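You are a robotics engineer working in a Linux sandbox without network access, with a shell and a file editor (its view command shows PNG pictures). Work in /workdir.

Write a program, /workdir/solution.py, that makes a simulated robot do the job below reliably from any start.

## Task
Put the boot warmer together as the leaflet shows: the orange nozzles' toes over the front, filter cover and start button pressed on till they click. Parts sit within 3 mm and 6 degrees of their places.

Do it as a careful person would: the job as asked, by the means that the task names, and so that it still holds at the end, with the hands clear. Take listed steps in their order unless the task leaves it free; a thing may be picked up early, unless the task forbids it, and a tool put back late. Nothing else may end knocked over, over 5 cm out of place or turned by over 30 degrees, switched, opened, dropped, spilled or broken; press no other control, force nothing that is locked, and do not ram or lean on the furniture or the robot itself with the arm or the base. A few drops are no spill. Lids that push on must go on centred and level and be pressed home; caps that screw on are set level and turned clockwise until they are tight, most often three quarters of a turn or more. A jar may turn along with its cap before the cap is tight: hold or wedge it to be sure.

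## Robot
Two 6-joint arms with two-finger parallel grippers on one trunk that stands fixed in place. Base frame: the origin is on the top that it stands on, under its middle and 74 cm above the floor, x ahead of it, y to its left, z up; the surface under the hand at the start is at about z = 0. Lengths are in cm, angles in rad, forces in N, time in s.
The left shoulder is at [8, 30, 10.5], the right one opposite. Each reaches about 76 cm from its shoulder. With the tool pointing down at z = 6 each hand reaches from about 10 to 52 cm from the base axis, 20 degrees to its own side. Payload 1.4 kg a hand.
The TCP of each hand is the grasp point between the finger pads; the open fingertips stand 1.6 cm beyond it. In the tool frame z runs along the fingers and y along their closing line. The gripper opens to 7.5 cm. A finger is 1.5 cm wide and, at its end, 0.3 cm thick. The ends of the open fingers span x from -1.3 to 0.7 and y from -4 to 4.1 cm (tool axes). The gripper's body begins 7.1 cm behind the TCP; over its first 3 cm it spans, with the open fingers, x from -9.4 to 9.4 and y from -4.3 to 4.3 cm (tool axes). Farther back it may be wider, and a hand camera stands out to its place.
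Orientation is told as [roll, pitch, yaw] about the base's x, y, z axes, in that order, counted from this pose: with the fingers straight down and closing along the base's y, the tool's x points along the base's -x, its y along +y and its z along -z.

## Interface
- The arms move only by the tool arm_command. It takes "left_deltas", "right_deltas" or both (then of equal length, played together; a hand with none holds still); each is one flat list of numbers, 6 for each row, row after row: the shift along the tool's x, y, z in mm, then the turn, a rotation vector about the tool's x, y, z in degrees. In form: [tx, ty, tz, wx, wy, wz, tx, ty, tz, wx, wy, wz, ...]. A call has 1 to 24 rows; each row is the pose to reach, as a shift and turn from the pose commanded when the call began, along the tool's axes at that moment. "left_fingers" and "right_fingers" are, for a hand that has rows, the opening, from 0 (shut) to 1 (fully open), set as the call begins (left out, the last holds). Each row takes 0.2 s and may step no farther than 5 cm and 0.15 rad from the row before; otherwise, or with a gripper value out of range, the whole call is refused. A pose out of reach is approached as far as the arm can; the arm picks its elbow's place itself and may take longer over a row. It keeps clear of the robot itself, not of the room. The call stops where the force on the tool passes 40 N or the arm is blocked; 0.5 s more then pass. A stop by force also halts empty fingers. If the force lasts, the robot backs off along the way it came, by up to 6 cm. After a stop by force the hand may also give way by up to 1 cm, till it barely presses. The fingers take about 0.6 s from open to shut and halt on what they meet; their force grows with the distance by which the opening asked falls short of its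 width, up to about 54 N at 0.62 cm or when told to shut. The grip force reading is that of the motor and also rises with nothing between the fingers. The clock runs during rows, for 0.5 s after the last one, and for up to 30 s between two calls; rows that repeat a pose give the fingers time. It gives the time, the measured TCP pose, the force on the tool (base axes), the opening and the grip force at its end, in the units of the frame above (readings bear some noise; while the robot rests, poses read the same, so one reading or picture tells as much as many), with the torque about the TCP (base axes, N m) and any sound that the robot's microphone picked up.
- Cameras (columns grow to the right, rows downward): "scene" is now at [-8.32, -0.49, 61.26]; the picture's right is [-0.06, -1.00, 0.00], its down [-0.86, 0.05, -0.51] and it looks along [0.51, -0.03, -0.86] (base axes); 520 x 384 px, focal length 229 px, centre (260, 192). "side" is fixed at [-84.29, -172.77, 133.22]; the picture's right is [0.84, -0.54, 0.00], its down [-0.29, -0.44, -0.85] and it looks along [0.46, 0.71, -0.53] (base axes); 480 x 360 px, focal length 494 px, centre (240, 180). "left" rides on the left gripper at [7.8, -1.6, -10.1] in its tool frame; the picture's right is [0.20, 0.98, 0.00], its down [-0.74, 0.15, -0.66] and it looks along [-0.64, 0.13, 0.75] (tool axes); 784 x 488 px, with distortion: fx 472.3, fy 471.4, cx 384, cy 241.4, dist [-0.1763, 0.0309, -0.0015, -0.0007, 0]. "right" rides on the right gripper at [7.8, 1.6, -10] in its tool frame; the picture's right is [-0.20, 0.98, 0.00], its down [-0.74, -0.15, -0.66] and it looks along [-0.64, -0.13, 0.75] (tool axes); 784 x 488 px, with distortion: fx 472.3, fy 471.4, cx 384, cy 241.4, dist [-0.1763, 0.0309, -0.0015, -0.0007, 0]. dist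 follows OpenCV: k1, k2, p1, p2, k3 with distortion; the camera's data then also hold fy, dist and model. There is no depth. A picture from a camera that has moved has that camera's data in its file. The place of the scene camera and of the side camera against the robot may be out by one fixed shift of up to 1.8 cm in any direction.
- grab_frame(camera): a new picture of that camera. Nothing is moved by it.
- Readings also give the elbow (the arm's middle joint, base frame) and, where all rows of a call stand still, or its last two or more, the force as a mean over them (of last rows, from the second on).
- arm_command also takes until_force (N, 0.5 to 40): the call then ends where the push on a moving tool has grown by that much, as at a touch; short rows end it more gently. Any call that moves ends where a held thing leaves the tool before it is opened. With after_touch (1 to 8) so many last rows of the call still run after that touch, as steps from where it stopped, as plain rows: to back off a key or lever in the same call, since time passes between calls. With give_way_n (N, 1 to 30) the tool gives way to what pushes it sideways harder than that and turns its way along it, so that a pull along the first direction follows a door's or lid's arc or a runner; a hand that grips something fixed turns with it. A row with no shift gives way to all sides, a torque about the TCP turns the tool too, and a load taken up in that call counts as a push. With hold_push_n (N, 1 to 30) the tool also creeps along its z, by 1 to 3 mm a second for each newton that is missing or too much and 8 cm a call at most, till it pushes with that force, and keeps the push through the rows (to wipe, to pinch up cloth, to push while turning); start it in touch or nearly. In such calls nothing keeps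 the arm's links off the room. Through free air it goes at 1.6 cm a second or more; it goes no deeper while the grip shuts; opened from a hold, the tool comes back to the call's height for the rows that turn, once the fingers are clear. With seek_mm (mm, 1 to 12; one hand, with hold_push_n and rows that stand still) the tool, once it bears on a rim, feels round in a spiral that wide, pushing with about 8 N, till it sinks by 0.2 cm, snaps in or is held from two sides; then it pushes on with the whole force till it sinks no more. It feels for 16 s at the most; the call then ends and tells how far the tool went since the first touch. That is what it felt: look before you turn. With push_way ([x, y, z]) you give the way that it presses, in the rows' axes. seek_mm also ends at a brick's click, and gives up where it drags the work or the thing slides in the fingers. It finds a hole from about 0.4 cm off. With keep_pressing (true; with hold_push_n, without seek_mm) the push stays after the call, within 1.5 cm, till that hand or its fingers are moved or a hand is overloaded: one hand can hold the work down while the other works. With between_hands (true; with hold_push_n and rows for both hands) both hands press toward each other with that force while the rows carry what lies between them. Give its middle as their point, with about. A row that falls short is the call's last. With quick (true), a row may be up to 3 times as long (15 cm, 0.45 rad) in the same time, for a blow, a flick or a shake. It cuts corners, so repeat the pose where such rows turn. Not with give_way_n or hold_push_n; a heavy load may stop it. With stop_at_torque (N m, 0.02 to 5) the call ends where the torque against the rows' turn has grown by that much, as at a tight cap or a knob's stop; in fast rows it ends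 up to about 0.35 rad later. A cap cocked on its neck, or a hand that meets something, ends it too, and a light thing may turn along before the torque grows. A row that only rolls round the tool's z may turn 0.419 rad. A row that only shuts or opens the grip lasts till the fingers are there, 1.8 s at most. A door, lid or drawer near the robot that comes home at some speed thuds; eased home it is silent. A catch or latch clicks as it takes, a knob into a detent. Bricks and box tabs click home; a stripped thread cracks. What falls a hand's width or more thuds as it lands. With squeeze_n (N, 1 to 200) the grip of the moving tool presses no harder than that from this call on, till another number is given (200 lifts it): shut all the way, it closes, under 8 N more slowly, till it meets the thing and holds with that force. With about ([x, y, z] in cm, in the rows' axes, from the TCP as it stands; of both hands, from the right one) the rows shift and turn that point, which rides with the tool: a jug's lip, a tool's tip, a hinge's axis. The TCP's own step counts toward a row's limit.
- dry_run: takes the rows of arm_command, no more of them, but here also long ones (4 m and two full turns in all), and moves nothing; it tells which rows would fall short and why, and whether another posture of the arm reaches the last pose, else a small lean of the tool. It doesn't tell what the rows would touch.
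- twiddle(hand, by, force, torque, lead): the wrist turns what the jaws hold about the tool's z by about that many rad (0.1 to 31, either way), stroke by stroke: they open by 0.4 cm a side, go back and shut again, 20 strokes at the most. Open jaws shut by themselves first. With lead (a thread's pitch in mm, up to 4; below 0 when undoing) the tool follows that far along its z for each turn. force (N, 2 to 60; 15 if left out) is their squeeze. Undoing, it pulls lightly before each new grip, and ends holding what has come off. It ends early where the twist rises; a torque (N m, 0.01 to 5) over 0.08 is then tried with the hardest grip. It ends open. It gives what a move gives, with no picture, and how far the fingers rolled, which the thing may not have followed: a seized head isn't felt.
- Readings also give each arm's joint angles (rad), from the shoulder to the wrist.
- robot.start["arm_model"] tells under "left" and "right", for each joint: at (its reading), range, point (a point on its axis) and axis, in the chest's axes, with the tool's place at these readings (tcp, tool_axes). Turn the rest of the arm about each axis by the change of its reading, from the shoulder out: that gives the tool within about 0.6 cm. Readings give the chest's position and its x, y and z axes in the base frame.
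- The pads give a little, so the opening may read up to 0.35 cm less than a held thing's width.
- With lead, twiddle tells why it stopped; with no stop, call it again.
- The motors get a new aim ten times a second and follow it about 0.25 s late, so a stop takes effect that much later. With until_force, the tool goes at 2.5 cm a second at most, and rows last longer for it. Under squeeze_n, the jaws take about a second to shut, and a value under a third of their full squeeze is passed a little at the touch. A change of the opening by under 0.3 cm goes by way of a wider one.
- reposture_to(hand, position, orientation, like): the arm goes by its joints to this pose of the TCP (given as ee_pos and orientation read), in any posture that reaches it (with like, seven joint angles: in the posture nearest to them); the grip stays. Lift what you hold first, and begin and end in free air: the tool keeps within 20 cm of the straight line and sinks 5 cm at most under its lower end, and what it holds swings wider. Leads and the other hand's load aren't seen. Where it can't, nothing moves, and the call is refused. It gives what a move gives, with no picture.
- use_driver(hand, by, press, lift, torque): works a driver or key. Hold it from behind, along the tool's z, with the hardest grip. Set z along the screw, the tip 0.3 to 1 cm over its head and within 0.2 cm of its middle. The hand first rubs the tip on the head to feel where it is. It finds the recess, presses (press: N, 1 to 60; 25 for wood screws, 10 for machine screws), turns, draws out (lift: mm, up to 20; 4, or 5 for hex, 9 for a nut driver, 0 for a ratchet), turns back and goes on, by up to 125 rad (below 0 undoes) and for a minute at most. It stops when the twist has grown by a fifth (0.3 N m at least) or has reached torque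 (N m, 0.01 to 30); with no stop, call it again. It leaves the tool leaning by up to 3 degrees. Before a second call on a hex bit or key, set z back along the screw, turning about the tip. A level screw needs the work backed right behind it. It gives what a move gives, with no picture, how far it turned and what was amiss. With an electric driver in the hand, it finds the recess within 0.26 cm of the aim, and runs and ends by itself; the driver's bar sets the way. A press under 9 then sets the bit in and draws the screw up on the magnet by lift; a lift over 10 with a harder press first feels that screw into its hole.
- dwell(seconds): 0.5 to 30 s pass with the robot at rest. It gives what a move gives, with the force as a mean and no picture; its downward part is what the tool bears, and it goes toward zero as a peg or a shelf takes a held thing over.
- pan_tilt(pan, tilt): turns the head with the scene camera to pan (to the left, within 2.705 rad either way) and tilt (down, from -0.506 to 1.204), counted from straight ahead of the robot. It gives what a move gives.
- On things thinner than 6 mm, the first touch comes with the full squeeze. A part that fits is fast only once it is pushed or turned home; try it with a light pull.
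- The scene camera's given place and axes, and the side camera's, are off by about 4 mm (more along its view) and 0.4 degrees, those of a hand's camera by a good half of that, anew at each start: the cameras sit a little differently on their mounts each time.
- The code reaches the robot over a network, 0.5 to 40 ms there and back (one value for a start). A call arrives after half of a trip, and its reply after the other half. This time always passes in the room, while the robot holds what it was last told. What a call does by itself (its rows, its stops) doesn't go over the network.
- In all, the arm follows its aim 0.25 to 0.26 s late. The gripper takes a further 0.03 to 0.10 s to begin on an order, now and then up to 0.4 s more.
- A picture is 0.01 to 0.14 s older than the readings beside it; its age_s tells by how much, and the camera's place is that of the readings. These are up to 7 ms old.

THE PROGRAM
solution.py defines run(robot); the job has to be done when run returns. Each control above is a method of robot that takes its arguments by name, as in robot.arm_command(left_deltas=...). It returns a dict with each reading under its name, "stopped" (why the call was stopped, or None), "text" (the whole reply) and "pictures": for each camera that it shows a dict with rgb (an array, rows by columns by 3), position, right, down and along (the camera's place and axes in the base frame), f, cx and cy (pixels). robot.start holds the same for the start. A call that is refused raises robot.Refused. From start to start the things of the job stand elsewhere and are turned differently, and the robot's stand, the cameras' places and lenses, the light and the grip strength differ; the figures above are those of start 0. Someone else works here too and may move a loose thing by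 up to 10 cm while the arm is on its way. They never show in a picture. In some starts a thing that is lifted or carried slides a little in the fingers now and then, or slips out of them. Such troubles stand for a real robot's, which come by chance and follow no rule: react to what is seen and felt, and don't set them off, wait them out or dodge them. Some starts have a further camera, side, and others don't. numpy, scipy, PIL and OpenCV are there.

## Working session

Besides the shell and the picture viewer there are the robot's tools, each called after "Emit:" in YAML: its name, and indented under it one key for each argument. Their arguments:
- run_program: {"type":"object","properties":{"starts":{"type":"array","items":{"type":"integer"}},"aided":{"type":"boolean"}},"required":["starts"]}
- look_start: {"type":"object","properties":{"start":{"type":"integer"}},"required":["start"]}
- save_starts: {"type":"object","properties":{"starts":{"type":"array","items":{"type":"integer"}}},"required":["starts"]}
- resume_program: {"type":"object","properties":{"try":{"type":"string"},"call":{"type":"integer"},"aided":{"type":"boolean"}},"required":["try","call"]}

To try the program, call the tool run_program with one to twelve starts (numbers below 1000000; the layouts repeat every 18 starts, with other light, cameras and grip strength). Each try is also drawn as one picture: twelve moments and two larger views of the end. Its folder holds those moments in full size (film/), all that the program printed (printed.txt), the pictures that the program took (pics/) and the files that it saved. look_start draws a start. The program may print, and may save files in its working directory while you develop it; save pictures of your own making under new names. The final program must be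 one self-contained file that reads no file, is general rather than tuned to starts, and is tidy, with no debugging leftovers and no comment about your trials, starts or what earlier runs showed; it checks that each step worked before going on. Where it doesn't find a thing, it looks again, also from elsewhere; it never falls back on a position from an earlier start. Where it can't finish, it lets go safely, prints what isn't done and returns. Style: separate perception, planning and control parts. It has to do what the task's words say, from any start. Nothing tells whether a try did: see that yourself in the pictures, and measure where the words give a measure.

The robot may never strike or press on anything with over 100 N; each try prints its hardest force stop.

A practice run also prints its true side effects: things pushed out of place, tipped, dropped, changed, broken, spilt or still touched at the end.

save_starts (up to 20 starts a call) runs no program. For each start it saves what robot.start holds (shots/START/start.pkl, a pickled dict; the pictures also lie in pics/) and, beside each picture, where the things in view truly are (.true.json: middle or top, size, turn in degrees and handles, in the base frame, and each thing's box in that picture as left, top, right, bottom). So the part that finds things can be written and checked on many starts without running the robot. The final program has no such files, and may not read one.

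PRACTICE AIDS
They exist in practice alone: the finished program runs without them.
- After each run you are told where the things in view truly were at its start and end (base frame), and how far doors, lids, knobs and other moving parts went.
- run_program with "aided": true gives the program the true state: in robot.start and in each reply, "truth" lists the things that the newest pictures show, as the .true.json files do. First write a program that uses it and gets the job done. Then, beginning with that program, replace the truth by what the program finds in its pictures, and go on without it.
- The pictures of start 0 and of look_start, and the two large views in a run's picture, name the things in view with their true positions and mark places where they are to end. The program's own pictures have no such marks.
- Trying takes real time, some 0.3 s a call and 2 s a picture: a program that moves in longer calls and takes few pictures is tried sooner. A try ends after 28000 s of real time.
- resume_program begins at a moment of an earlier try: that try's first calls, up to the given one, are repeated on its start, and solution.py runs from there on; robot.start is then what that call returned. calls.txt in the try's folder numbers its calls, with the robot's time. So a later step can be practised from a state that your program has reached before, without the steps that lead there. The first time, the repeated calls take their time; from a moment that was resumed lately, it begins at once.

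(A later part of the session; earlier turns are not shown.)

```bash
cd /workdir; ls; ls src dev; cat src/10_geometry.py
```

```text
dev
pics
runs
shots
solution.py
src
start0
truth.py
v
dev:
__pycache__
ba0.py
ba1.pkl
ba1.py
ba2.py
ba2_1.0.pkl
ba2_1.6.pkl
ba2_2.2.pkl
cal0.py
cal1.py
cams0.pkl
col.py
ex.py
fba.py
fing.py
kin.py
mont.py
o1.6.txt
o1.txt
o2.2.txt
rect.py
scenecams.pkl
vis.py
ws.py

src:
10_geometry.py
20_models.py
"""Assembles the boot warmer in the order of its leaflet.

The file has five parts: geometry and kinematics, models of the parts, perception
(edge matching feeding one Kalman filter over the parts' poses and the arms' errors),
planning (grasps, free paths) and control (guarded moves, the job itself).
Lengths are in cm and angles in rad; a pose is a 4 x 4 matrix in the base frame.
"""
import itertools
from dataclasses import dataclass, field

import cv2
import numpy as np
from scipy.ndimage import maximum_filter
from scipy.spatial import ConvexHull
from scipy.spatial.transform import Rotation
import sys; sys.path.insert(0, '/workdir/dev'); import dbg  #dbg

# ======================================================================================
# Geometry and kinematics
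# ======================================================================================

UP = np.array([0.0, 0.0, 1.0])
FINGERS_DOWN = np.diag([-1.0, 1.0, -1.0])
DEG = np.pi / 180


def pose(rotation=np.eye(3), position=(0.0, 0.0, 0.0)):
    """Pose, or stack of poses, from rotation and position."""
    rotation, position = np.asarray(rotation), np.asarray(position)
    out = np.zeros(np.broadcast_shapes(rotation.shape[:-2], position.shape[:-1]) + (4, 4))
    out[..., :3, :3], out[..., :3, 3], out[..., 3, 3] = rotation, position, 1.0
    return out


def shift(x=0.0, y=0.0, z=0.0):
    return pose(position=(x, y, z))


def turn(axis, angle):
    """Pose, or stack of poses, turned about the x, y or z axis."""
    i, j = {"x": (1, 2), "y": (2, 0), "z": (0, 1)}[axis]
    out = np.tile(np.eye(4), np.shape(angle) + (1, 1))
    out[..., i, i] = out[..., j, j] = np.cos(angle)
    out[..., j, i], out[..., i, j] = np.sin(angle), -np.sin(angle)
    return out


def inverse(frame):
    back = np.swapaxes(frame[..., :3, :3], -1, -2)
    return pose(back, -(back @ frame[..., :3, 3:])[..., 0])


def carry(frame, points):
    """Points given in a frame (or in each of a stack of frames), in the frame's parent."""
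    moved = points @ np.swapaxes(frame[..., :3, :3], -1, -2)
    return moved + (frame[:3, 3] if frame.ndim == 2 else frame[..., None, :3, 3])


def from_twist(twist):
    """Pose from a shift and a rotation vector."""
    return pose(Rotation.from_rotvec(twist[..., 3:]).as_matrix(), twist[..., :3])


def to_twist(frame):
    return np.concatenate([frame[..., :3, 3], Rotation.from_matrix(frame[..., :3, :3]).as_rotvec()], -1)


def adjoint(frame):
    """Matrix that takes a small twist in a frame to the same twist in its parent."""
    rotation = frame[:3, :3]
    return np.block([[rotation, np.cross(frame[:3, 3], rotation.T).T], [np.zeros((3, 3)), rotation]])


def between(start, end, fractions):
    """Poses on the straight line from start to end."""
    return start @ from_twist(np.outer(fractions, to_twist(inverse(start) @ end)))


def norm(vectors):
    return np.linalg.norm(vectors, axis=-1)


def unit(vectors):
    return vectors / np.maximum(norm(vectors), 1e-9)[..., None]


def lean_of(frame):
    """Angle between a frame's z axis and its parent's."""
    return np.arccos(np.clip(frame[..., 2, 2], -1, 1))


def yaw_of(frame):
    return np.arctan2(frame[1, 0] - frame[0, 1], frame[0, 0] + frame[1, 1])


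def hand_pose(azimuth, tilt):
    """Tool at the origin whose fingers lean from straight down toward the azimuth."""
    return turn("z", azimuth) @ turn("y", -np.asarray(tilt)) @ pose(FINGERS_DOWN)


class Kinematics:
    """One arm as its motors read it: pan, shoulder, elbow, wrist pitch, wrist yaw, roll."""

    SHOULDER_OUT, UPPER_ARM, FOREARM, WRIST, HAND, TCP_OFFSET = 2.0, 26.40, 25.22, 7.39, 16.63, 4.40
    ELBOW_ZERO = -0.2402
    JOINTS = [0, 1, 3, 4, 5, 6]

    def __init__(self, model, chest):
        self.origin = np.array([*model["point"][0][:2], model["point"][1][2]]) + chest
        self.sense = np.sign(model["axis"][0][2])
        self.low, self.high = np.array(model["range"])[self.JOINTS].T

    def links(self, q):
        """Frames of the upper arm, forearm, wrist link and tool; z runs along each link."""
        pan = pose(position=self.origin) @ turn("z", self.sense * q[..., 0])
        upper = pan @ shift(x=self.SHOULDER_OUT) @ turn("y", q[..., 1])
        fore = upper @ shift(z=self.UPPER_ARM) @ turn("y", q[..., 2] + self.ELBOW_ZERO)
        wrist = fore @ shift(z=self.FOREARM) @ turn("y", q[..., 3] - self.ELBOW_ZERO)
        tool = (wrist @ shift(z=self.WRIST) @ turn("x", self.sense * (q[..., 4] - np.pi / 2))
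                @ turn("z", self.sense * q[..., 5]) @ shift(self.TCP_OFFSET, 0, self.HAND))
        return upper, fore, wrist, tool

    def tool(self, q):
        return self.links(q)[3]

    def joints(self, tool):
        """Joint angles for tool poses, elbow up; NaN where the arm is too short."""
        axes = tool[..., :3, :3]
        wrist = tool[..., :3, 3] - axes @ [self.TCP_OFFSET, 0, self.HAND] - self.origin
        pan = np.arctan2(wrist[..., 1], wrist[..., 0])
        local = turn("z", -pan)[..., :3, :3] @ axes
        side = -np.arcsin(np.clip(local[..., 1, 2], -1, 1))
        pitch = np.arctan2(local[..., 0, 2], local[..., 2, 2]) % (2 * np.pi)
        roll = np.arctan2(local[..., 1, 0], local[..., 1, 1])
        out = norm(wrist[..., :2]) - self.SHOULDER_OUT - self.WRIST * np.sin(pitch)
        rise = wrist[..., 2] - self.WRIST * np.cos(pitch)
        a, b = self.UPPER_ARM, self.FOREARM
        cos_bend = (out ** 2 + rise ** 2 - a * a - b * b) / (2 * a * b)
        bend = np.arccos(np.where(np.abs(cos_bend) < 1, cos_bend, np.nan))
        shoulder = np.arctan2(out, rise) - np.arctan2(b * np.sin(bend), a + b * np.cos(bend))
        elbow = bend - self.ELBOW_ZERO
        return np.stack([self.sense * pan, shoulder, elbow, pitch - shoulder - elbow,
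                         np.pi / 2 + self.sense * side, self.sense * roll], -1)

    def slack(self, q):
        """How far joint angles are from any limit and from a stretched elbow."""
        margin = np.minimum(q - self.low, self.high - q).min(-1)
        return np.nan_to_num(np.minimum(margin, q[..., 2] + self.ELBOW_ZERO - 0.25), nan=-1.0)

    def gravity_torque(self, q):
        """Approximate torque of the arm's weight on each joint, in N m."""
        upper = q[..., 1]
        fore = upper + q[..., 2] + self.ELBOW_ZERO
        pitch = upper + q[..., 2] + q[..., 3]
        side = q[..., 4] - np.pi / 2
        wrist = (0.82 + 0.43 * np.cos(side)) * np.sin(pitch)
        elbow = wrist + 4.6 * np.sin(fore)
        return np.stack([0 * side, elbow + 7.6 * np.sin(upper), elbow, wrist,
                         0.43 * np.sin(side) * np.cos(pitch), 0 * side], -1)
```

```bash
cd /workdir; cat src/20_models.py; cat dev/vis.py
```

```text
# ======================================================================================
# Models of the parts and of the robot
# ======================================================================================

def ring(radius, z, x=0.0, y=0.0, corners=40):
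    angle = np.arange(corners) * 2 * np.pi / corners
    return np.c_[x + radius * np.cos(angle), y + radius * np.sin(angle), np.full(corners, z)]


def lathe(profile, x=0.0, y=0.0, corners=40):
    return np.vstack([ring(radius, z, x, y, corners) for radius, z in profile])


def box(xs, ys, zs):
    return np.array(list(itertools.product(xs, ys, zs)), float)


def rounded(points, radius):
    """Corners of the hull of balls about the points."""
    around, rise = np.meshgrid((np.arange(12) + 0.5) * np.pi / 6, (np.arange(6) - 2.5) * np.pi / 6)
    ball = np.stack([np.cos(around) * np.cos(rise), np.sin(around) * np.cos(rise), np.sin(rise)], -1)
    return (points[:, None] + radius * ball.reshape(-1, 3) / np.cos(np.pi / 12) ** 2).reshape(-1, 3)


def rectangle(xs, ys, z):
    """Loop that runs counter-clockwise seen from above."""
    return np.array([(xs[0], ys[0], z), (xs[1], ys[0], z), (xs[1], ys[1], z), (xs[0], ys[1], z)])


def spread(starts, ends, gap):
    """Evenly spaced samples on line segments: segment index, point and step."""
    counts = np.maximum(1, np.round(norm(ends - starts) / gap)).astype(int)
    index = np.repeat(np.arange(len(starts)), counts)
    rank = np.arange(len(index)) - np.repeat(np.cumsum(counts) - counts, counts) + 0.5
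    steps = ((ends - starts) / counts[:, None])[index]
    return index, starts[index] + steps * rank[:, None], steps


def thin_out(points, cell):
    return points[np.unique(np.round(points / cell), axis=0, return_index=True)[1]]


@dataclass
class Piece:
    """Convex piece of a shape; the corners of a sharp one show as edges in pictures."""
    corners: np.ndarray
    sharp: bool = False
    is_round: bool = False


@dataclass
class Mark:
    """Closed line on a piece: the rim of a hole or a printed figure.

    shade is 1 if the side to the left of the line is darker, -1 if lighter, 0 if unknown.
    """
    loop: np.ndarray
    normal: np.ndarray
    piece: int = 0
    shade: int = 1


class Shape:
    """Convex pieces with marks on them, sampled along every edge that can show in a picture."""

    def __init__(self, pieces, marks=(), gap=0.3):
        self.pieces, self.planes, rows = pieces, [], []
        for number, piece in enumerate(pieces):
            hull = ConvexHull(piece.corners)
            normals = hull.equations[:, :3]
            self.planes.append(np.unique(hull.equations.round(4), axis=0))
            face, corner = np.nonzero(hull.neighbors > np.arange(len(normals))[:, None])
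            other = hull.neighbors[face, corner]
            flatness = (normals[face] * normals[other]).sum(1)
            ends = [piece.corners[hull.simplices[face, (corner + k) % 3]] for k in (1, 2)]
            edge, points, steps = spread(*ends, gap)
            row = (points, steps, normals[face][edge], normals[other][edge], (flatness[edge] < 0.5) & piece.sharp,
                   np.full(len(edge), number), np.zeros(len(edge)))
            rows.append([column[flatness[edge] < 0.99999] for column in row])
        for mark in marks:
            edge, points, steps = spread(mark.loop, np.roll(mark.loop, -1, 0), gap)
            normals = np.broadcast_to(mark.normal, mark.loop.shape)[edge]
            rows.append((points, steps, normals, normals, np.ones(len(edge), bool),
                         np.full(len(edge), mark.piece), np.full(len(edge), mark.shade)))
        (self.points, self.steps, self.normal_a, self.normal_b, self.drawn, self.piece_of,
         self.shade) = (np.concatenate(column) for column in zip(*rows))
        bounds = np.array([(piece.corners.min(0), piece.corners.max(0)) for piece in pieces])
        self.centres, self.halves = bounds.mean(1), (bounds[:, 1] - bounds[:, 0]) / 2
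        self.low, self.high = bounds[:, 0].min(0), bounds[:, 1].max(0)
        self.middle, self.radius = (self.low + self.high) / 2, norm(self.high - self.low) / 2
        self.skin = thin_out(self.points, 0.9)

    def outline(self, eye):
        """Indices of the samples that form the silhouette or a drawn edge facing the eye."""
        rays = unit(eye - self.points)
        a, b = (rays * self.normal_a).sum(1), (rays * self.normal_b).sum(1)
        return np.nonzero(((a > 0) != (b > 0)) | (self.drawn & (np.maximum(a, b) > 0.12)))[0]

    def hides(self, eye, points, grow=-0.03, own_piece=None):
        """Which points the shape, grown by a margin, hides from the eye."""
        rays = points - eye
        hidden = np.zeros(len(points), bool)
        for number, (planes, centre, half) in enumerate(zip(self.planes, self.centres, self.halves)):
            along = np.clip(rays @ (centre - eye) / (rays * rays).sum(1), 0, 1)
            near = (norm(eye + rays * along[:, None] - centre) < norm(half) + abs(grow)) & ~hidden
            if own_piece is not None:
                near &= own_piece != number
            if near.any():
                slope = rays[near] @ planes[:, :3].T
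                cut = (grow - planes[:, :3] @ eye - planes[:, 3]) / np.where(np.abs(slope) < 1e-9, 1e-9, slope)
                enters = np.where(slope < 0, cut, 0).max(1, initial=0)
                hidden[near] = enters < np.where(slope >= 0, cut, 1).min(1, initial=1)
        return hidden

    def distance(self, points):
        """Signed distance of points from the boxes and cylinders that enclose the pieces."""
        nearest = np.full(points.shape[:-1], np.inf)
        for piece, centre, half in zip(self.pieces, self.centres, self.halves):
            offset = np.abs(points - centre)
            beyond = offset - half
            if piece.is_round:
                beyond = np.stack([norm(offset[..., :2]) - half[0], beyond[..., 2]], -1)
            nearest = np.minimum(nearest, norm(np.maximum(beyond, 0)) + np.minimum(beyond.max(-1), 0))
        return nearest


def turned_piece(profile, x=0.0, y=0.0, sharp=False):
    return Piece(lathe(profile, x, y), sharp, is_round=True)


DECK, PAN_FLOOR, BLOCK_TOP, SPIGOT_TOP, PEG_TOP, NECK = 5.0, 0.3, 6.8, 7.2, 5.9, 1.8
GREY_LENGTH, BLACK_LENGTH = 10.3, 7.3
SPIGOTS = [(x, 4.2) for x in (-10.8, -3.6, 3.6, 10.8)]
FILTER_WELL, CEDAR_WELL, BLOCK, PEG = (-9.1, -4.8), (-4.7, -4.8), (-7.0, -4.8), (9.5, -5.0)


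def base_shape():
    """The warmer's base; its front, with the wells and the button's peg, faces -y."""
    housing = rounded(box((-14.35, 14.35), (-8.35, 8.35), (0.35, DECK - 0.65)), 0.63)
    pieces = [Piece(housing), Piece(box((-11.5, -2.5), (-7.0, -2.6), (DECK, BLOCK_TOP)), sharp=True),
              turned_piece([(0.4, DECK), (0.4, PEG_TOP)], *PEG, sharp=True)]
    marks = [Mark(ring(1.68, BLOCK_TOP, *FILTER_WELL), UP, 1), Mark(ring(1.28, BLOCK_TOP, *CEDAR_WELL), UP, 1)]
    for x, y in SPIGOTS:
        marks.append(Mark(ring(1.28, SPIGOT_TOP, x, y), UP, len(pieces)))
        pieces.append(turned_piece([(1.62, DECK), (1.62, SPIGOT_TOP - 0.6), (1.33, SPIGOT_TOP)], x, y))
    return Shape(pieces, marks)


def pan_shape():
    length, width, wall, height = 14.0, 2.8, 0.25, 1.5
    boxes = [box((-length, length), (-width, width), (0, PAN_FLOOR))]
    for side in (1, -1):
        boxes.append(box((-length, length), (side * width, side * (width - wall)), (0, height)))
        boxes.append(box((side * length, side * (length - wall)), (-width, width), (0, height)))
    holes = [Mark(ring(1.73, PAN_FLOOR, x), UP, shade=0) for x, _ in SPIGOTS]
    return Shape([Piece(corners) for corners in boxes], holes)


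def tube_shape(length):
    neck = [(1.63, length - NECK), (1.63, length - 0.45), (1.31, length)]
    return Shape([turned_piece([(1.985, 0), (1.985, length - NECK)]), turned_piece(neck)],
                 [Mark(ring(1.29, length), UP, 1)])


def teal_shape():
    profile = np.array([(1.98, 0), (1.98, 3.2), (1.39, 6.0), (0.98, 6.67), (0.7, 6.8)])
    stripes = []
    for z, shade in itertools.product((3.7, 4.4, 5.1), (1, -1)):
        z -= 0.09 * shade
        loop = ring(np.interp(z, profile[:, 1], profile[:, 0]), z)
        stripes.append(Mark(loop, unit(loop * [1, 1, 0]) + 0.2 * UP, shade=shade))
    return Shape([turned_piece(profile)], stripes)


def orange_shape():
    """The boot nozzle; its toe points along -y."""
    side = [(1.97, 2.87), (1.93, 5.55), (1.39, 6.13), (-1.23, 6.32), (-4.46, 5.48), (-4.52, 4.25), (-1.98, 2.87)]
    head = np.array([(x, y, z) for y, z in side for x in (-1.76, 1.76)])
    return Shape([turned_piece([(1.985, 0), (1.985, 2.9)]), Piece(head)])


def cover_shape():
    slots = [Mark(rectangle((x - 0.15, x + 0.15), (-1.75, 1.75), 3.73), UP) for x in 0.9 * np.arange(-4, 5)]
    return Shape([Piece(box((-4.95, 4.95), (-2.64, 2.64), (0, 3.72)), sharp=True)], slots)


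def finger_shape(side):
    """Finger with its pad in the plane y = 0 of the tool, lying toward side * y."""
    knee = [(0.65, 0.74, -1.18), (0.65, 0, -1.18), (-2.95, 0.07, -1.18), (-2.95, 0.5, -1.18)]
    tip = [(0.62, 0, 1.52), (0.62, 0.28, 1.52), (-0.61, 0, 1.48), (-0.61, 0.15, 1.48)]
    root = [(0.6, 2.35, -4.9), (0.65, 2.4, -6.3), (0.65, 0.3, -6.3), (-7.7, 0.4, -6.5), (-7.7, 1.0, -6.5),
            (-1.5, 2.4, -6.5)]
    rack = box((-7.0, 0.8), (-3.9 if side < 0 else 0.0, 2.3), (-8.0, -6.4 if side < 0 else -7.0))
    return Shape([Piece(np.array(corners) * [1, side, 1]) for corners in (tip + knee, knee + root, rack)], gap=0.2)


@dataclass
class Kind:
    """A kind of thing.

    symmetry: turns about z that leave it the same (0 for any turn).
    colour: its red/green and blue/green log ratios and its brightness, against the table.
    grips: (azimuth of the hand, width between the pads, x, y, heights of the TCP), all in its frame.
    """
    name: str
    shape: Shape
    count: int
    symmetry: int
    colour: tuple
    grips: list = field(default_factory=list)

    def turns(self, step=15 * DEG):
        """The poses, relative to its own, in which it looks the same."""
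        count = self.symmetry or round(2 * np.pi / step)
        return turn("z", np.arange(count) * 2 * np.pi / count)
import numpy as np, cv2
from scipy.spatial import ConvexHull
from kin import *
def pose(R=np.eye(3),p=(0,0,0)):
    T=np.eye(4);T[:3,:3]=R;T[:3,3]=p;return T
def inv(T): return pose(T[:3,:3].T,-T[:3,:3].T@T[:3,3])
def apply(T,X): return X@T[:3,:3].T+T[:3,3]
def twist(x,c=np.zeros(3)):
    R=rv(x[3:]); return pose(R,x[:3]+c-R@c)
def ring(r,z,x=0,y=0,n=40):
    a=np.arange(n)*2*np.pi/n
    return np.c_[x+r*np.cos(a),y+r*np.sin(a),np.full(n,z)]
def lathe(profile,x=0,y=0,n=40): return np.vstack([ring(r,z,x,y,n) for r,z in profile])
def box(x,y,z): return np.array([(a,b,c) for a in x for b in y for c in z],float)
def rounded(X,r,n=3):
    a=(np.arange(4*n)+.5)*np.pi/2/n; e=(np.arange(2*n)+.5)*np.pi/2/n-np.pi/2
    S=np.array([(np.cos(u)*np.cos(v),np.sin(u)*np.cos(v),np.sin(v)) for u in a for v in e]); S/=np.abs(S).max(0)
    return (X[:,None]+r*S).reshape(-1,3)
def samples(a,b,gap):
    L=np.linalg.norm(b-a,axis=1); n=np.maximum(1,np.round(L/gap)).astype(int)
    i=np.repeat(np.arange(len(a)),n); t=(np.arange(len(i))-np.repeat(np.cumsum(n)-n,n)+.5)/n[i]
    return i,a[i]+(b-a)[i]*t[:,None],((b-a)/n[:,None])[i]
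class Shape:
    """Convex pieces plus drawn marks."""
    def __init__(s,pieces,marks=(),gap=0.3):
        s.planes,s.balls,s.hulls,rows=[],[],[],[]
        for k,(X,sharp) in enumerate(pieces):
            H=ConvexHull(X); N=H.equations[:,:3]
            s.hulls.append(X[H.vertices])
            s.planes.append(np.unique(H.equations.round(4),axis=0))
            c=(X.min(0)+X.max(0))/2; s.balls.append((c,np.linalg.norm(X-c,axis=1).max()))
            f,j=np.nonzero(H.neighbors>np.arange(len(N))[:,None]); g=H.neighbors[f,j]
            cos=(N[f]*N[g]).sum(1); keep=cos<0.99999; f,j,g,cos=f[keep],j[keep],g[keep],cos[keep]
            i,P,T=samples(X[H.simplices[f,(j+1)%3]],X[H.simplices[f,(j+2)%3]],gap)
            rows.append((P,T,N[f][i],N[g][i],((cos<0.5)&sharp)[i],np.full(len(i),k),np.zeros(len(i))))
        for X,N,k,sign in marks:
            i,P,T=samples(X,np.roll(X,-1,0),gap)
            N=np.broadcast_to(N,X.shape)[i]
            rows.append((P,T,N,N,np.ones(len(i),bool),np.full(len(i),k),np.full(len(i),sign)))
        s.P,s.T,s.N1,s.N2,s.crease,s.piece,s.sign=(np.concatenate(c) for c in zip(*rows))
    def outline(s,eye):
        d=eye-s.P; d/=np.linalg.norm(d,axis=1,keepdims=True)
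        a,b=(d*s.N1).sum(1),(d*s.N2).sum(1)
        sil=(a>0)!=(b>0)
        return np.nonzero(sil|(s.crease&(np.maximum(a,b)>0.12)))[0]
    def hides(s,eye,X,own=None,grow=-0.03):
        d=X-eye; dd=(d*d).sum(1); out=np.zeros(len(X),bool)
        for k,(E,(c,r)) in enumerate(zip(s.planes,s.balls)):
            t=np.clip(d@(c-eye)/dd,0,1)
            near=(((d*t[:,None]+eye-c)**2).sum(1)<(r+max(grow,0))**2)&~out
            if own is not None: near&=own!=k
            if not near.any(): continue
            num=-(E[:,:3]@eye+E[:,3]-grow); den=d[near]@E[:,:3].T
            t=num/np.where(np.abs(den)<1e-9,1e-9,den)
            out[near]=np.where(den<0,t,0).max(1).clip(0)<np.where(den>=0,t,1).min(1).clip(None,1)
        return out
import os
GAM=float(os.environ.get('GAM',1));SG=[0]
UP=np.array([0,0,1.])
G=dict(H=5.01,Hb=0.00,br=0.50,bx=14.99,by=8.99,sp=7.22,sy=4.23,sr=1.62,sh=7.21,st=0.50,srt=1.35,sri=1.26,kx0=-11.50,kx1=-2.52,ky0=-6.99,ky1=-2.60,kz=6.74,w1x=-9.12,w1y=-4.79,w1r=1.67,w2x=-4.71,w2y=-4.79,w2r=1.26,px=9.52,py=-4.99,pr=0.41,pz=5.90,tr=1.96,tneck=1.81,nr=1.62,nt=0.49,nrt=1.35,nri=1.26,gh=10.31,bh=7.31,er0=1.96,ez1=3.20,er2=1.41,ez2=5.90,er3=0.99,ez3=6.64,er4=0.65,ez4=6.80,es0=3.68,es1=4.38,es2=5.08,on=2.91,ow=1.75,oy0=1.97,oz0=2.84,oy1=1.93,oz1=5.51,oy2=1.39,oz2=6.11,oy3=-1.22,oz3=6.29,oy4=-4.45,oz4=5.45,oy5=-4.52,oz5=4.24,oy6=-1.97,oz6=2.83,fr=1.57,fh=3.07,cr=1.19,ch=3.03,ur=1.35,uh=1.61,ub=0.20,vx=4.90,vy=2.66,vz=3.70,vs=0.90,vw=0.14,vl=1.73,ax=14.00,ay=2.83,az=1.34,at=0.29,af=0.27,ar=1.73,ap=7.23,bb=0.30)
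def shapes(g,names=None):
    g=type('g',(),g); S={}
    def base():
        xs=[g.sp*(i-1.5) for i in range(4)]; r=g.br
        pieces=[(np.vstack([rounded(box((r-g.bx,g.bx-r),(r-g.by,g.by-r),(g.H-r,)),r),rounded(box((g.bb-g.bx,g.bx-g.bb),(g.bb-g.by,g.by-g.bb),(g.Hb+g.bb,)),g.bb)]),False),(box((g.kx0,g.kx1),(g.ky0,g.ky1),(g.H,g.kz)),True),(lathe([(g.pr,g.H),(g.pr,g.pz)],g.px,g.py,16),True)]
        pieces+=[(lathe([(g.sr,g.H),(g.sr,g.sh-g.st),(g.srt,g.sh)],x,g.sy),False) for x in xs]
        marks=[(ring(g.w1r,g.kz,g.w1x,g.w1y),UP,1,1),(ring(g.w2r,g.kz,g.w2x,g.w2y),UP,1,1)]+[(ring(g.sri,g.sh,x,g.sy),UP,3+i,1) for i,x in enumerate(xs)]
        return Shape(pieces,marks)
    def tube(h):
        return Shape([(lathe([(g.tr,0),(g.tr,h-g.tneck)]),False),(lathe([(g.nr,h-g.tneck),(g.nr,h-g.nt),(g.nrt,h)]),False)],[(ring(g.nri,h),UP,1,1)])
    def teal():
        pr=[(g.er0,0),(g.er0,g.ez1),(g.er2,g.ez2),(g.er3,g.ez3),(g.er4,g.ez4)]
        marks=[]
        for z in (g.es0,g.es1,g.es2):
            for dz,sg in ((-.09,-1),(.09,1)):
                X=ring(np.interp(z+dz,[b for a,b in pr],[a for a,b in pr]),z+dz); N=X*[1,1,0]; N=N/np.linalg.norm(N,axis=1,keepdims=True)+[0,0,.2]
                marks.append((X,N,0,-sg))
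        return Shape([(lathe(pr),False)],marks)
    def orange():
        pr=[(getattr(g,f'oy{i}'),getattr(g,f'oz{i}')) for i in range(7)]
        return Shape([(lathe([(2,0),(2,g.on)]),False),(np.array([(x,y,z) for y,z in pr for x in(-g.ow,g.ow)]),False)])
    def cover():
        marks=[(np.array([(x-g.vw,-g.vl,g.vz),(x+g.vw,-g.vl,g.vz),(x+g.vw,g.vl,g.vz),(x-g.vw,g.vl,g.vz)]),UP,0,1) for x in (np.arange(9)-4)*g.vs]
        return Shape([(box((-g.vx,g.vx),(-g.vy,g.vy),(0,g.vz)),True)],marks)
    def pan():
        x,y,z,t=g.ax,g.ay,g.az,g.at
        pieces=[box((-x,x),(-y,y),(0,g.af))]+[box((-x,x),(s*y,s*(y-t)),(0,z)) for s in(1,-1)]+[box((s*x,s*(x-t)),(-y,y),(0,z)) for s in(1,-1)]
        return Shape([(p,False) for p in pieces],[(ring(g.ar,g.af,g.ap*(i-1.5)),UP,0,0) for i in range(4)])
    F=dict(base=base,grey=lambda:tube(g.gh),black=lambda:tube(g.bh),teal=teal,orange=orange,cover=cover,pan=pan,
      filter=lambda:Shape([(lathe([(g.fr,0),(g.fr,g.fh)]),True)]),cedar=lambda:Shape([(lathe([(g.cr,0),(g.cr,g.ch)]),True)]),
      button=lambda:Shape([(lathe([(g.ur,0),(g.ur,g.uh-g.ub),(g.ur-g.ub,g.uh)]),False)]))
    return {k:f() for k,f in F.items() if names is None or k in names}
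KIND={'boot warmer base':'base','drip pan':'pan','long grey tube':'grey','short black tube':'black','orange boot nozzle':'orange','teal glove nozzle':'teal','air filter':'filter','cedar cartridge':'cedar','filter cover':'cover','start button':'button'}
def finger(s):
    tip=[(0.7,0,1.5),(-0.8,0,1.7),(0.7,0.25,1.5),(-0.8,0.25,1.7),(0.7,0.7,-1),(0.7,0,-1),(-2.2,0,-1.2),(-2.2,0.7,-1.2)]
    root=tip[4:]+[(0.7,2.4,-5.3),(0.7,2.4,-7.1),(0.7,0,-7.1),(-6.5,0,-7.1),(-6.5,2.4,-7.1)]
    plate=box((-4,0.8),(-3.9 if s<0 else 0,2.3),(-7.6,-6.4 if s<0 else -7.0))
    return Shape([(np.array(X)*[1,s,1],False) for X in(tip,root,plate)])
FINGERS={s:finger(s) for s in(1,-1)}
class View:
    def __init__(s,pic):
        s.rgb=pic['rgb']; s.h,s.w=s.rgb.shape[:2]
        s.f=np.array([pic['f'],pic.get('fy',pic['f'])]); s.c=np.array([pic['cx'],pic['cy']]); s.k=np.array(pic.get('dist',np.zeros(5)))
        s.T=pose(Rot.from_matrix(np.array([pic['right'],pic['down'],pic['along']]).T).as_matrix(),pic['position'])
        s.img=np.log(s.rgb.astype(np.float32)+40)
        s.smooth=cv2.GaussianBlur((s.rgb.astype(np.float32)/255)**GAM,(0,0),0.7); s.maps={}
    def project(s,X):
        z=np.maximum(X[...,2],1e-3); x,y=X[...,0]/z,X[...,1]/z
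        r=np.minimum(x*x+y*y,2.0); k=s.k; m=1+r*(k[0]+r*(k[1]+r*k[4]))
        return np.stack([x*m+2*k[2]*x*y+k[3]*(r+2*x*x),y*m+k[2]*(r+2*y*y)+2*k[3]*x*y],-1)*s.f+s.c
    def inside(s,u,m=3): return (u[...,0]>m)&(u[...,0]<s.w-1-m)&(u[...,1]>m)&(u[...,1]<s.h-1-m)
    def oriented(s,blur):
        if not s.maps:
            im=cv2.GaussianBlur(s.img,(0,0),1.1)
            gx,gy=cv2.Sobel(im,-1,1,0,scale=1/8),cv2.Sobel(im,-1,0,1,scale=1/8)
            k=np.argmax(gx*gx+gy*gy,2)[...,None]; gx,gy=np.take_along_axis(gx,k,2)[...,0],np.take_along_axis(gy,k,2)[...,0]
            m=gx*gx+gy*gy; a=np.arctan2(gy,gx); m=m/(m+0.02**2)
            s.maps[0]=np.stack([m*(np.cos(a-b*np.pi/8)**2)**6 for b in range(8)],-1).astype(np.float32)
            s.maps[0]-=s.maps[0].mean(2,keepdims=True)*0.7
        if blur not in s.maps: s.maps[blur]=cv2.GaussianBlur(s.maps[0],(0,0),blur)
        return s.maps[blur]
    def edges(s,u,n,sign,reach):
        o=np.arange(-reach-1.5,reach+1.6,0.5); t=n[:,::-1]*[1,-1]; prof=0
        for a in(-1.5,0,1.5):
            m=(u[:,None]+n[:,None]*o[:,None]+a*t[:,None]).astype(np.float32)
            prof=prof+cv2.remap(s.smooth,m[...,0],m[...,1],cv2.INTER_LINEAR,borderMode=cv2.BORDER_REPLICATE)/3
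        d=prof[:,2:]-prof[:,:-2]; g=np.sqrt((d*d).mean(2)); lg=np.log(prof**(1/GAM)*255+40); dl=lg[:,2:]-lg[:,:-2]; gl=np.sqrt((dl*dl).mean(2))[:,1:-1]
        a,b,c=g[:,:-2],g[:,1:-1],g[:,2:]
        peak=(b>a)&(b>=c)&(d.sum(2)[:,1:-1]*sign[:,None]>=0)
        return o[2:-2]+0.25*(a-c)/np.minimum(a-2*b+c,-1e-9)*peak,gl*peak*np.sign(d.sum(2)[:,1:-1])
def visible(view,cam,bodies,masks=(),use=None):
    """bodies: list of (shape, pose). returns per-sample body index, sample index"""
    B,I,X=[],[],[]; ci=inv(cam)
    for b,(S,T) in enumerate(bodies):
        if use is not None and b not in use: continue
        i=S.outline(apply(inv(T),cam[:3,3])); x=apply(T,S.P[i]); xc=apply(ci,x)
        ok=(xc[:,2]>2)&view.inside(view.project(xc))&(np.hypot(xc[:,0],xc[:,1])<1.35*xc[:,2])
        B.append(np.full(ok.sum(),b));I.append(i[ok]);X.append(x[ok])
    B,I,X=np.concatenate(B),np.concatenate(I),np.vstack(X); ok=np.ones(len(B),bool)
    for b,(S,T) in enumerate(bodies):
        own=np.full(len(B),-1); own[B==b]=S.piece[I[B==b]]; Ti=inv(T)
        ok&=~S.hides(apply(Ti,cam[:3,3]),apply(Ti,X),own)
    for S,T,g in masks:
        Ti=inv(T); ok&=~S.hides(apply(Ti,cam[:3,3]),apply(Ti,X),None,g)
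    return B[ok],I[ok]
def gather(bodies,B,I):
    X=np.zeros((len(B),3));D=X.copy();sg=np.zeros(len(B))
    for b in np.unique(B):
        S,T=bodies[b];m=B==b;X[m]=apply(T,S.P[I[m]]);D[m]=S.T[I[m]]@T[:3,:3].T;sg[m]=S.sign[I[m]]
    return X,D,sg
def image(view,cam,X,D):
    ci=inv(cam);u=view.project(apply(ci,X));t=(view.project(apply(ci,X+D*0.05))-u)*20
    L=np.linalg.norm(t,axis=1)+1e-9
    return u,np.c_[-t[:,1],t[:,0]]/L[:,None],L
def search(view,cam,X,D,cov,c,rng,n=1500,rounds=((8,.03),(5,.05),(3,.05),(2,.05),(1.2,.05))):
    """cross-entropy search over a twist of the points about c"""
    u,nr,L=image(view,cam,X,D); w=np.minimum(L,8)
    k=rng.choice(len(X),min(len(X),350),replace=False,p=w/w.sum()); X,nr=X[k],nr[k]
    bins=np.round(np.arctan2(nr[:,1],nr[:,0])*8/np.pi).astype(int)%8
    ci=inv(cam); mean=np.zeros(6); C=cov; W=np.linalg.pinv(cov)
    for blur,frac in rounds:
        x=rng.multivariate_normal(mean,C,n,method='eigh'); x[0]=mean
        R=Rot.from_rotvec(x[:,3:]).as_matrix()
        Y=(X-c)@(ci[:3,:3]@R).transpose(0,2,1)+apply(ci,x[:,:3]+c)[:,None]
        u=view.project(Y); ok=view.inside(u,0); u=np.where(ok[...,None],u+.5,0).astype(int)
        sc=(view.oriented(blur)[u[...,1],u[...,0],bins]*ok).mean(1)*blur-0.003*((x@W)*x).sum(1)
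        best=np.argsort(-sc)[:int(n*frac)]; mean=x[best[:max(5,len(best)//3)]].mean(0); C=np.cov(x[best].T)*1.2+cov*1e-4
    return mean
def measure(view,u,n,sg,sigma):
    o,g=view.edges(u,n,sg,np.ceil(min(2.5*sigma+1,14)))
    global SG
    sg=np.sign(g);g=abs(g)
    w=g*g/(g*g+0.02**2)*np.sqrt(np.minimum(g,0.12)/0.12)*np.exp(-0.5*(o/sigma)**2)
    k=w.argmax(1); i=np.arange(len(u))
    SG[:]=[sg[i,k]*np.minimum(g[i,k],.2)/.2]
    return o[i,k],w[i,k]
def jac(view,cam,X,n,c):
    ci=inv(cam);Xc=apply(ci,X);u=view.project(Xc)
    g=np.stack([((view.project(Xc+ci[:3,k]*1e-3)-u)*n).sum(1)*1e3 for k in range(3)],1)
    return np.c_[g,np.cross(X-c,g)]
def draw(view,cam,bodies,masks=(),gamma=0.6):
    B,I=visible(view,cam,bodies,masks);X,D,sg=gather(bodies,B,I);u,n,L=image(view,cam,X,D)
    o,w=measure(view,u,n,sg,1.5)
    im=cv2.resize(((view.rgb[...,::-1]/255.)**gamma*255).astype('uint8'),None,fx=2,fy=2,interpolation=cv2.INTER_CUBIC)
    for p,a,b in zip(u,o,w): cv2.circle(im,tuple(np.round((p*2+.5)*4).astype(int)),5,(0,255,0) if b>0.2 and abs(a)<1 else (0,0,255),-1,cv2.LINE_AA,2)
    return im[::-1,::-1].copy() if view.k.any() else im
def finger_masks(tool,opening,g=0.45): return [(FINGERS[s],tool@pose(p=(0,s*opening/2,0)),g) for s in(1,-1)]
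```

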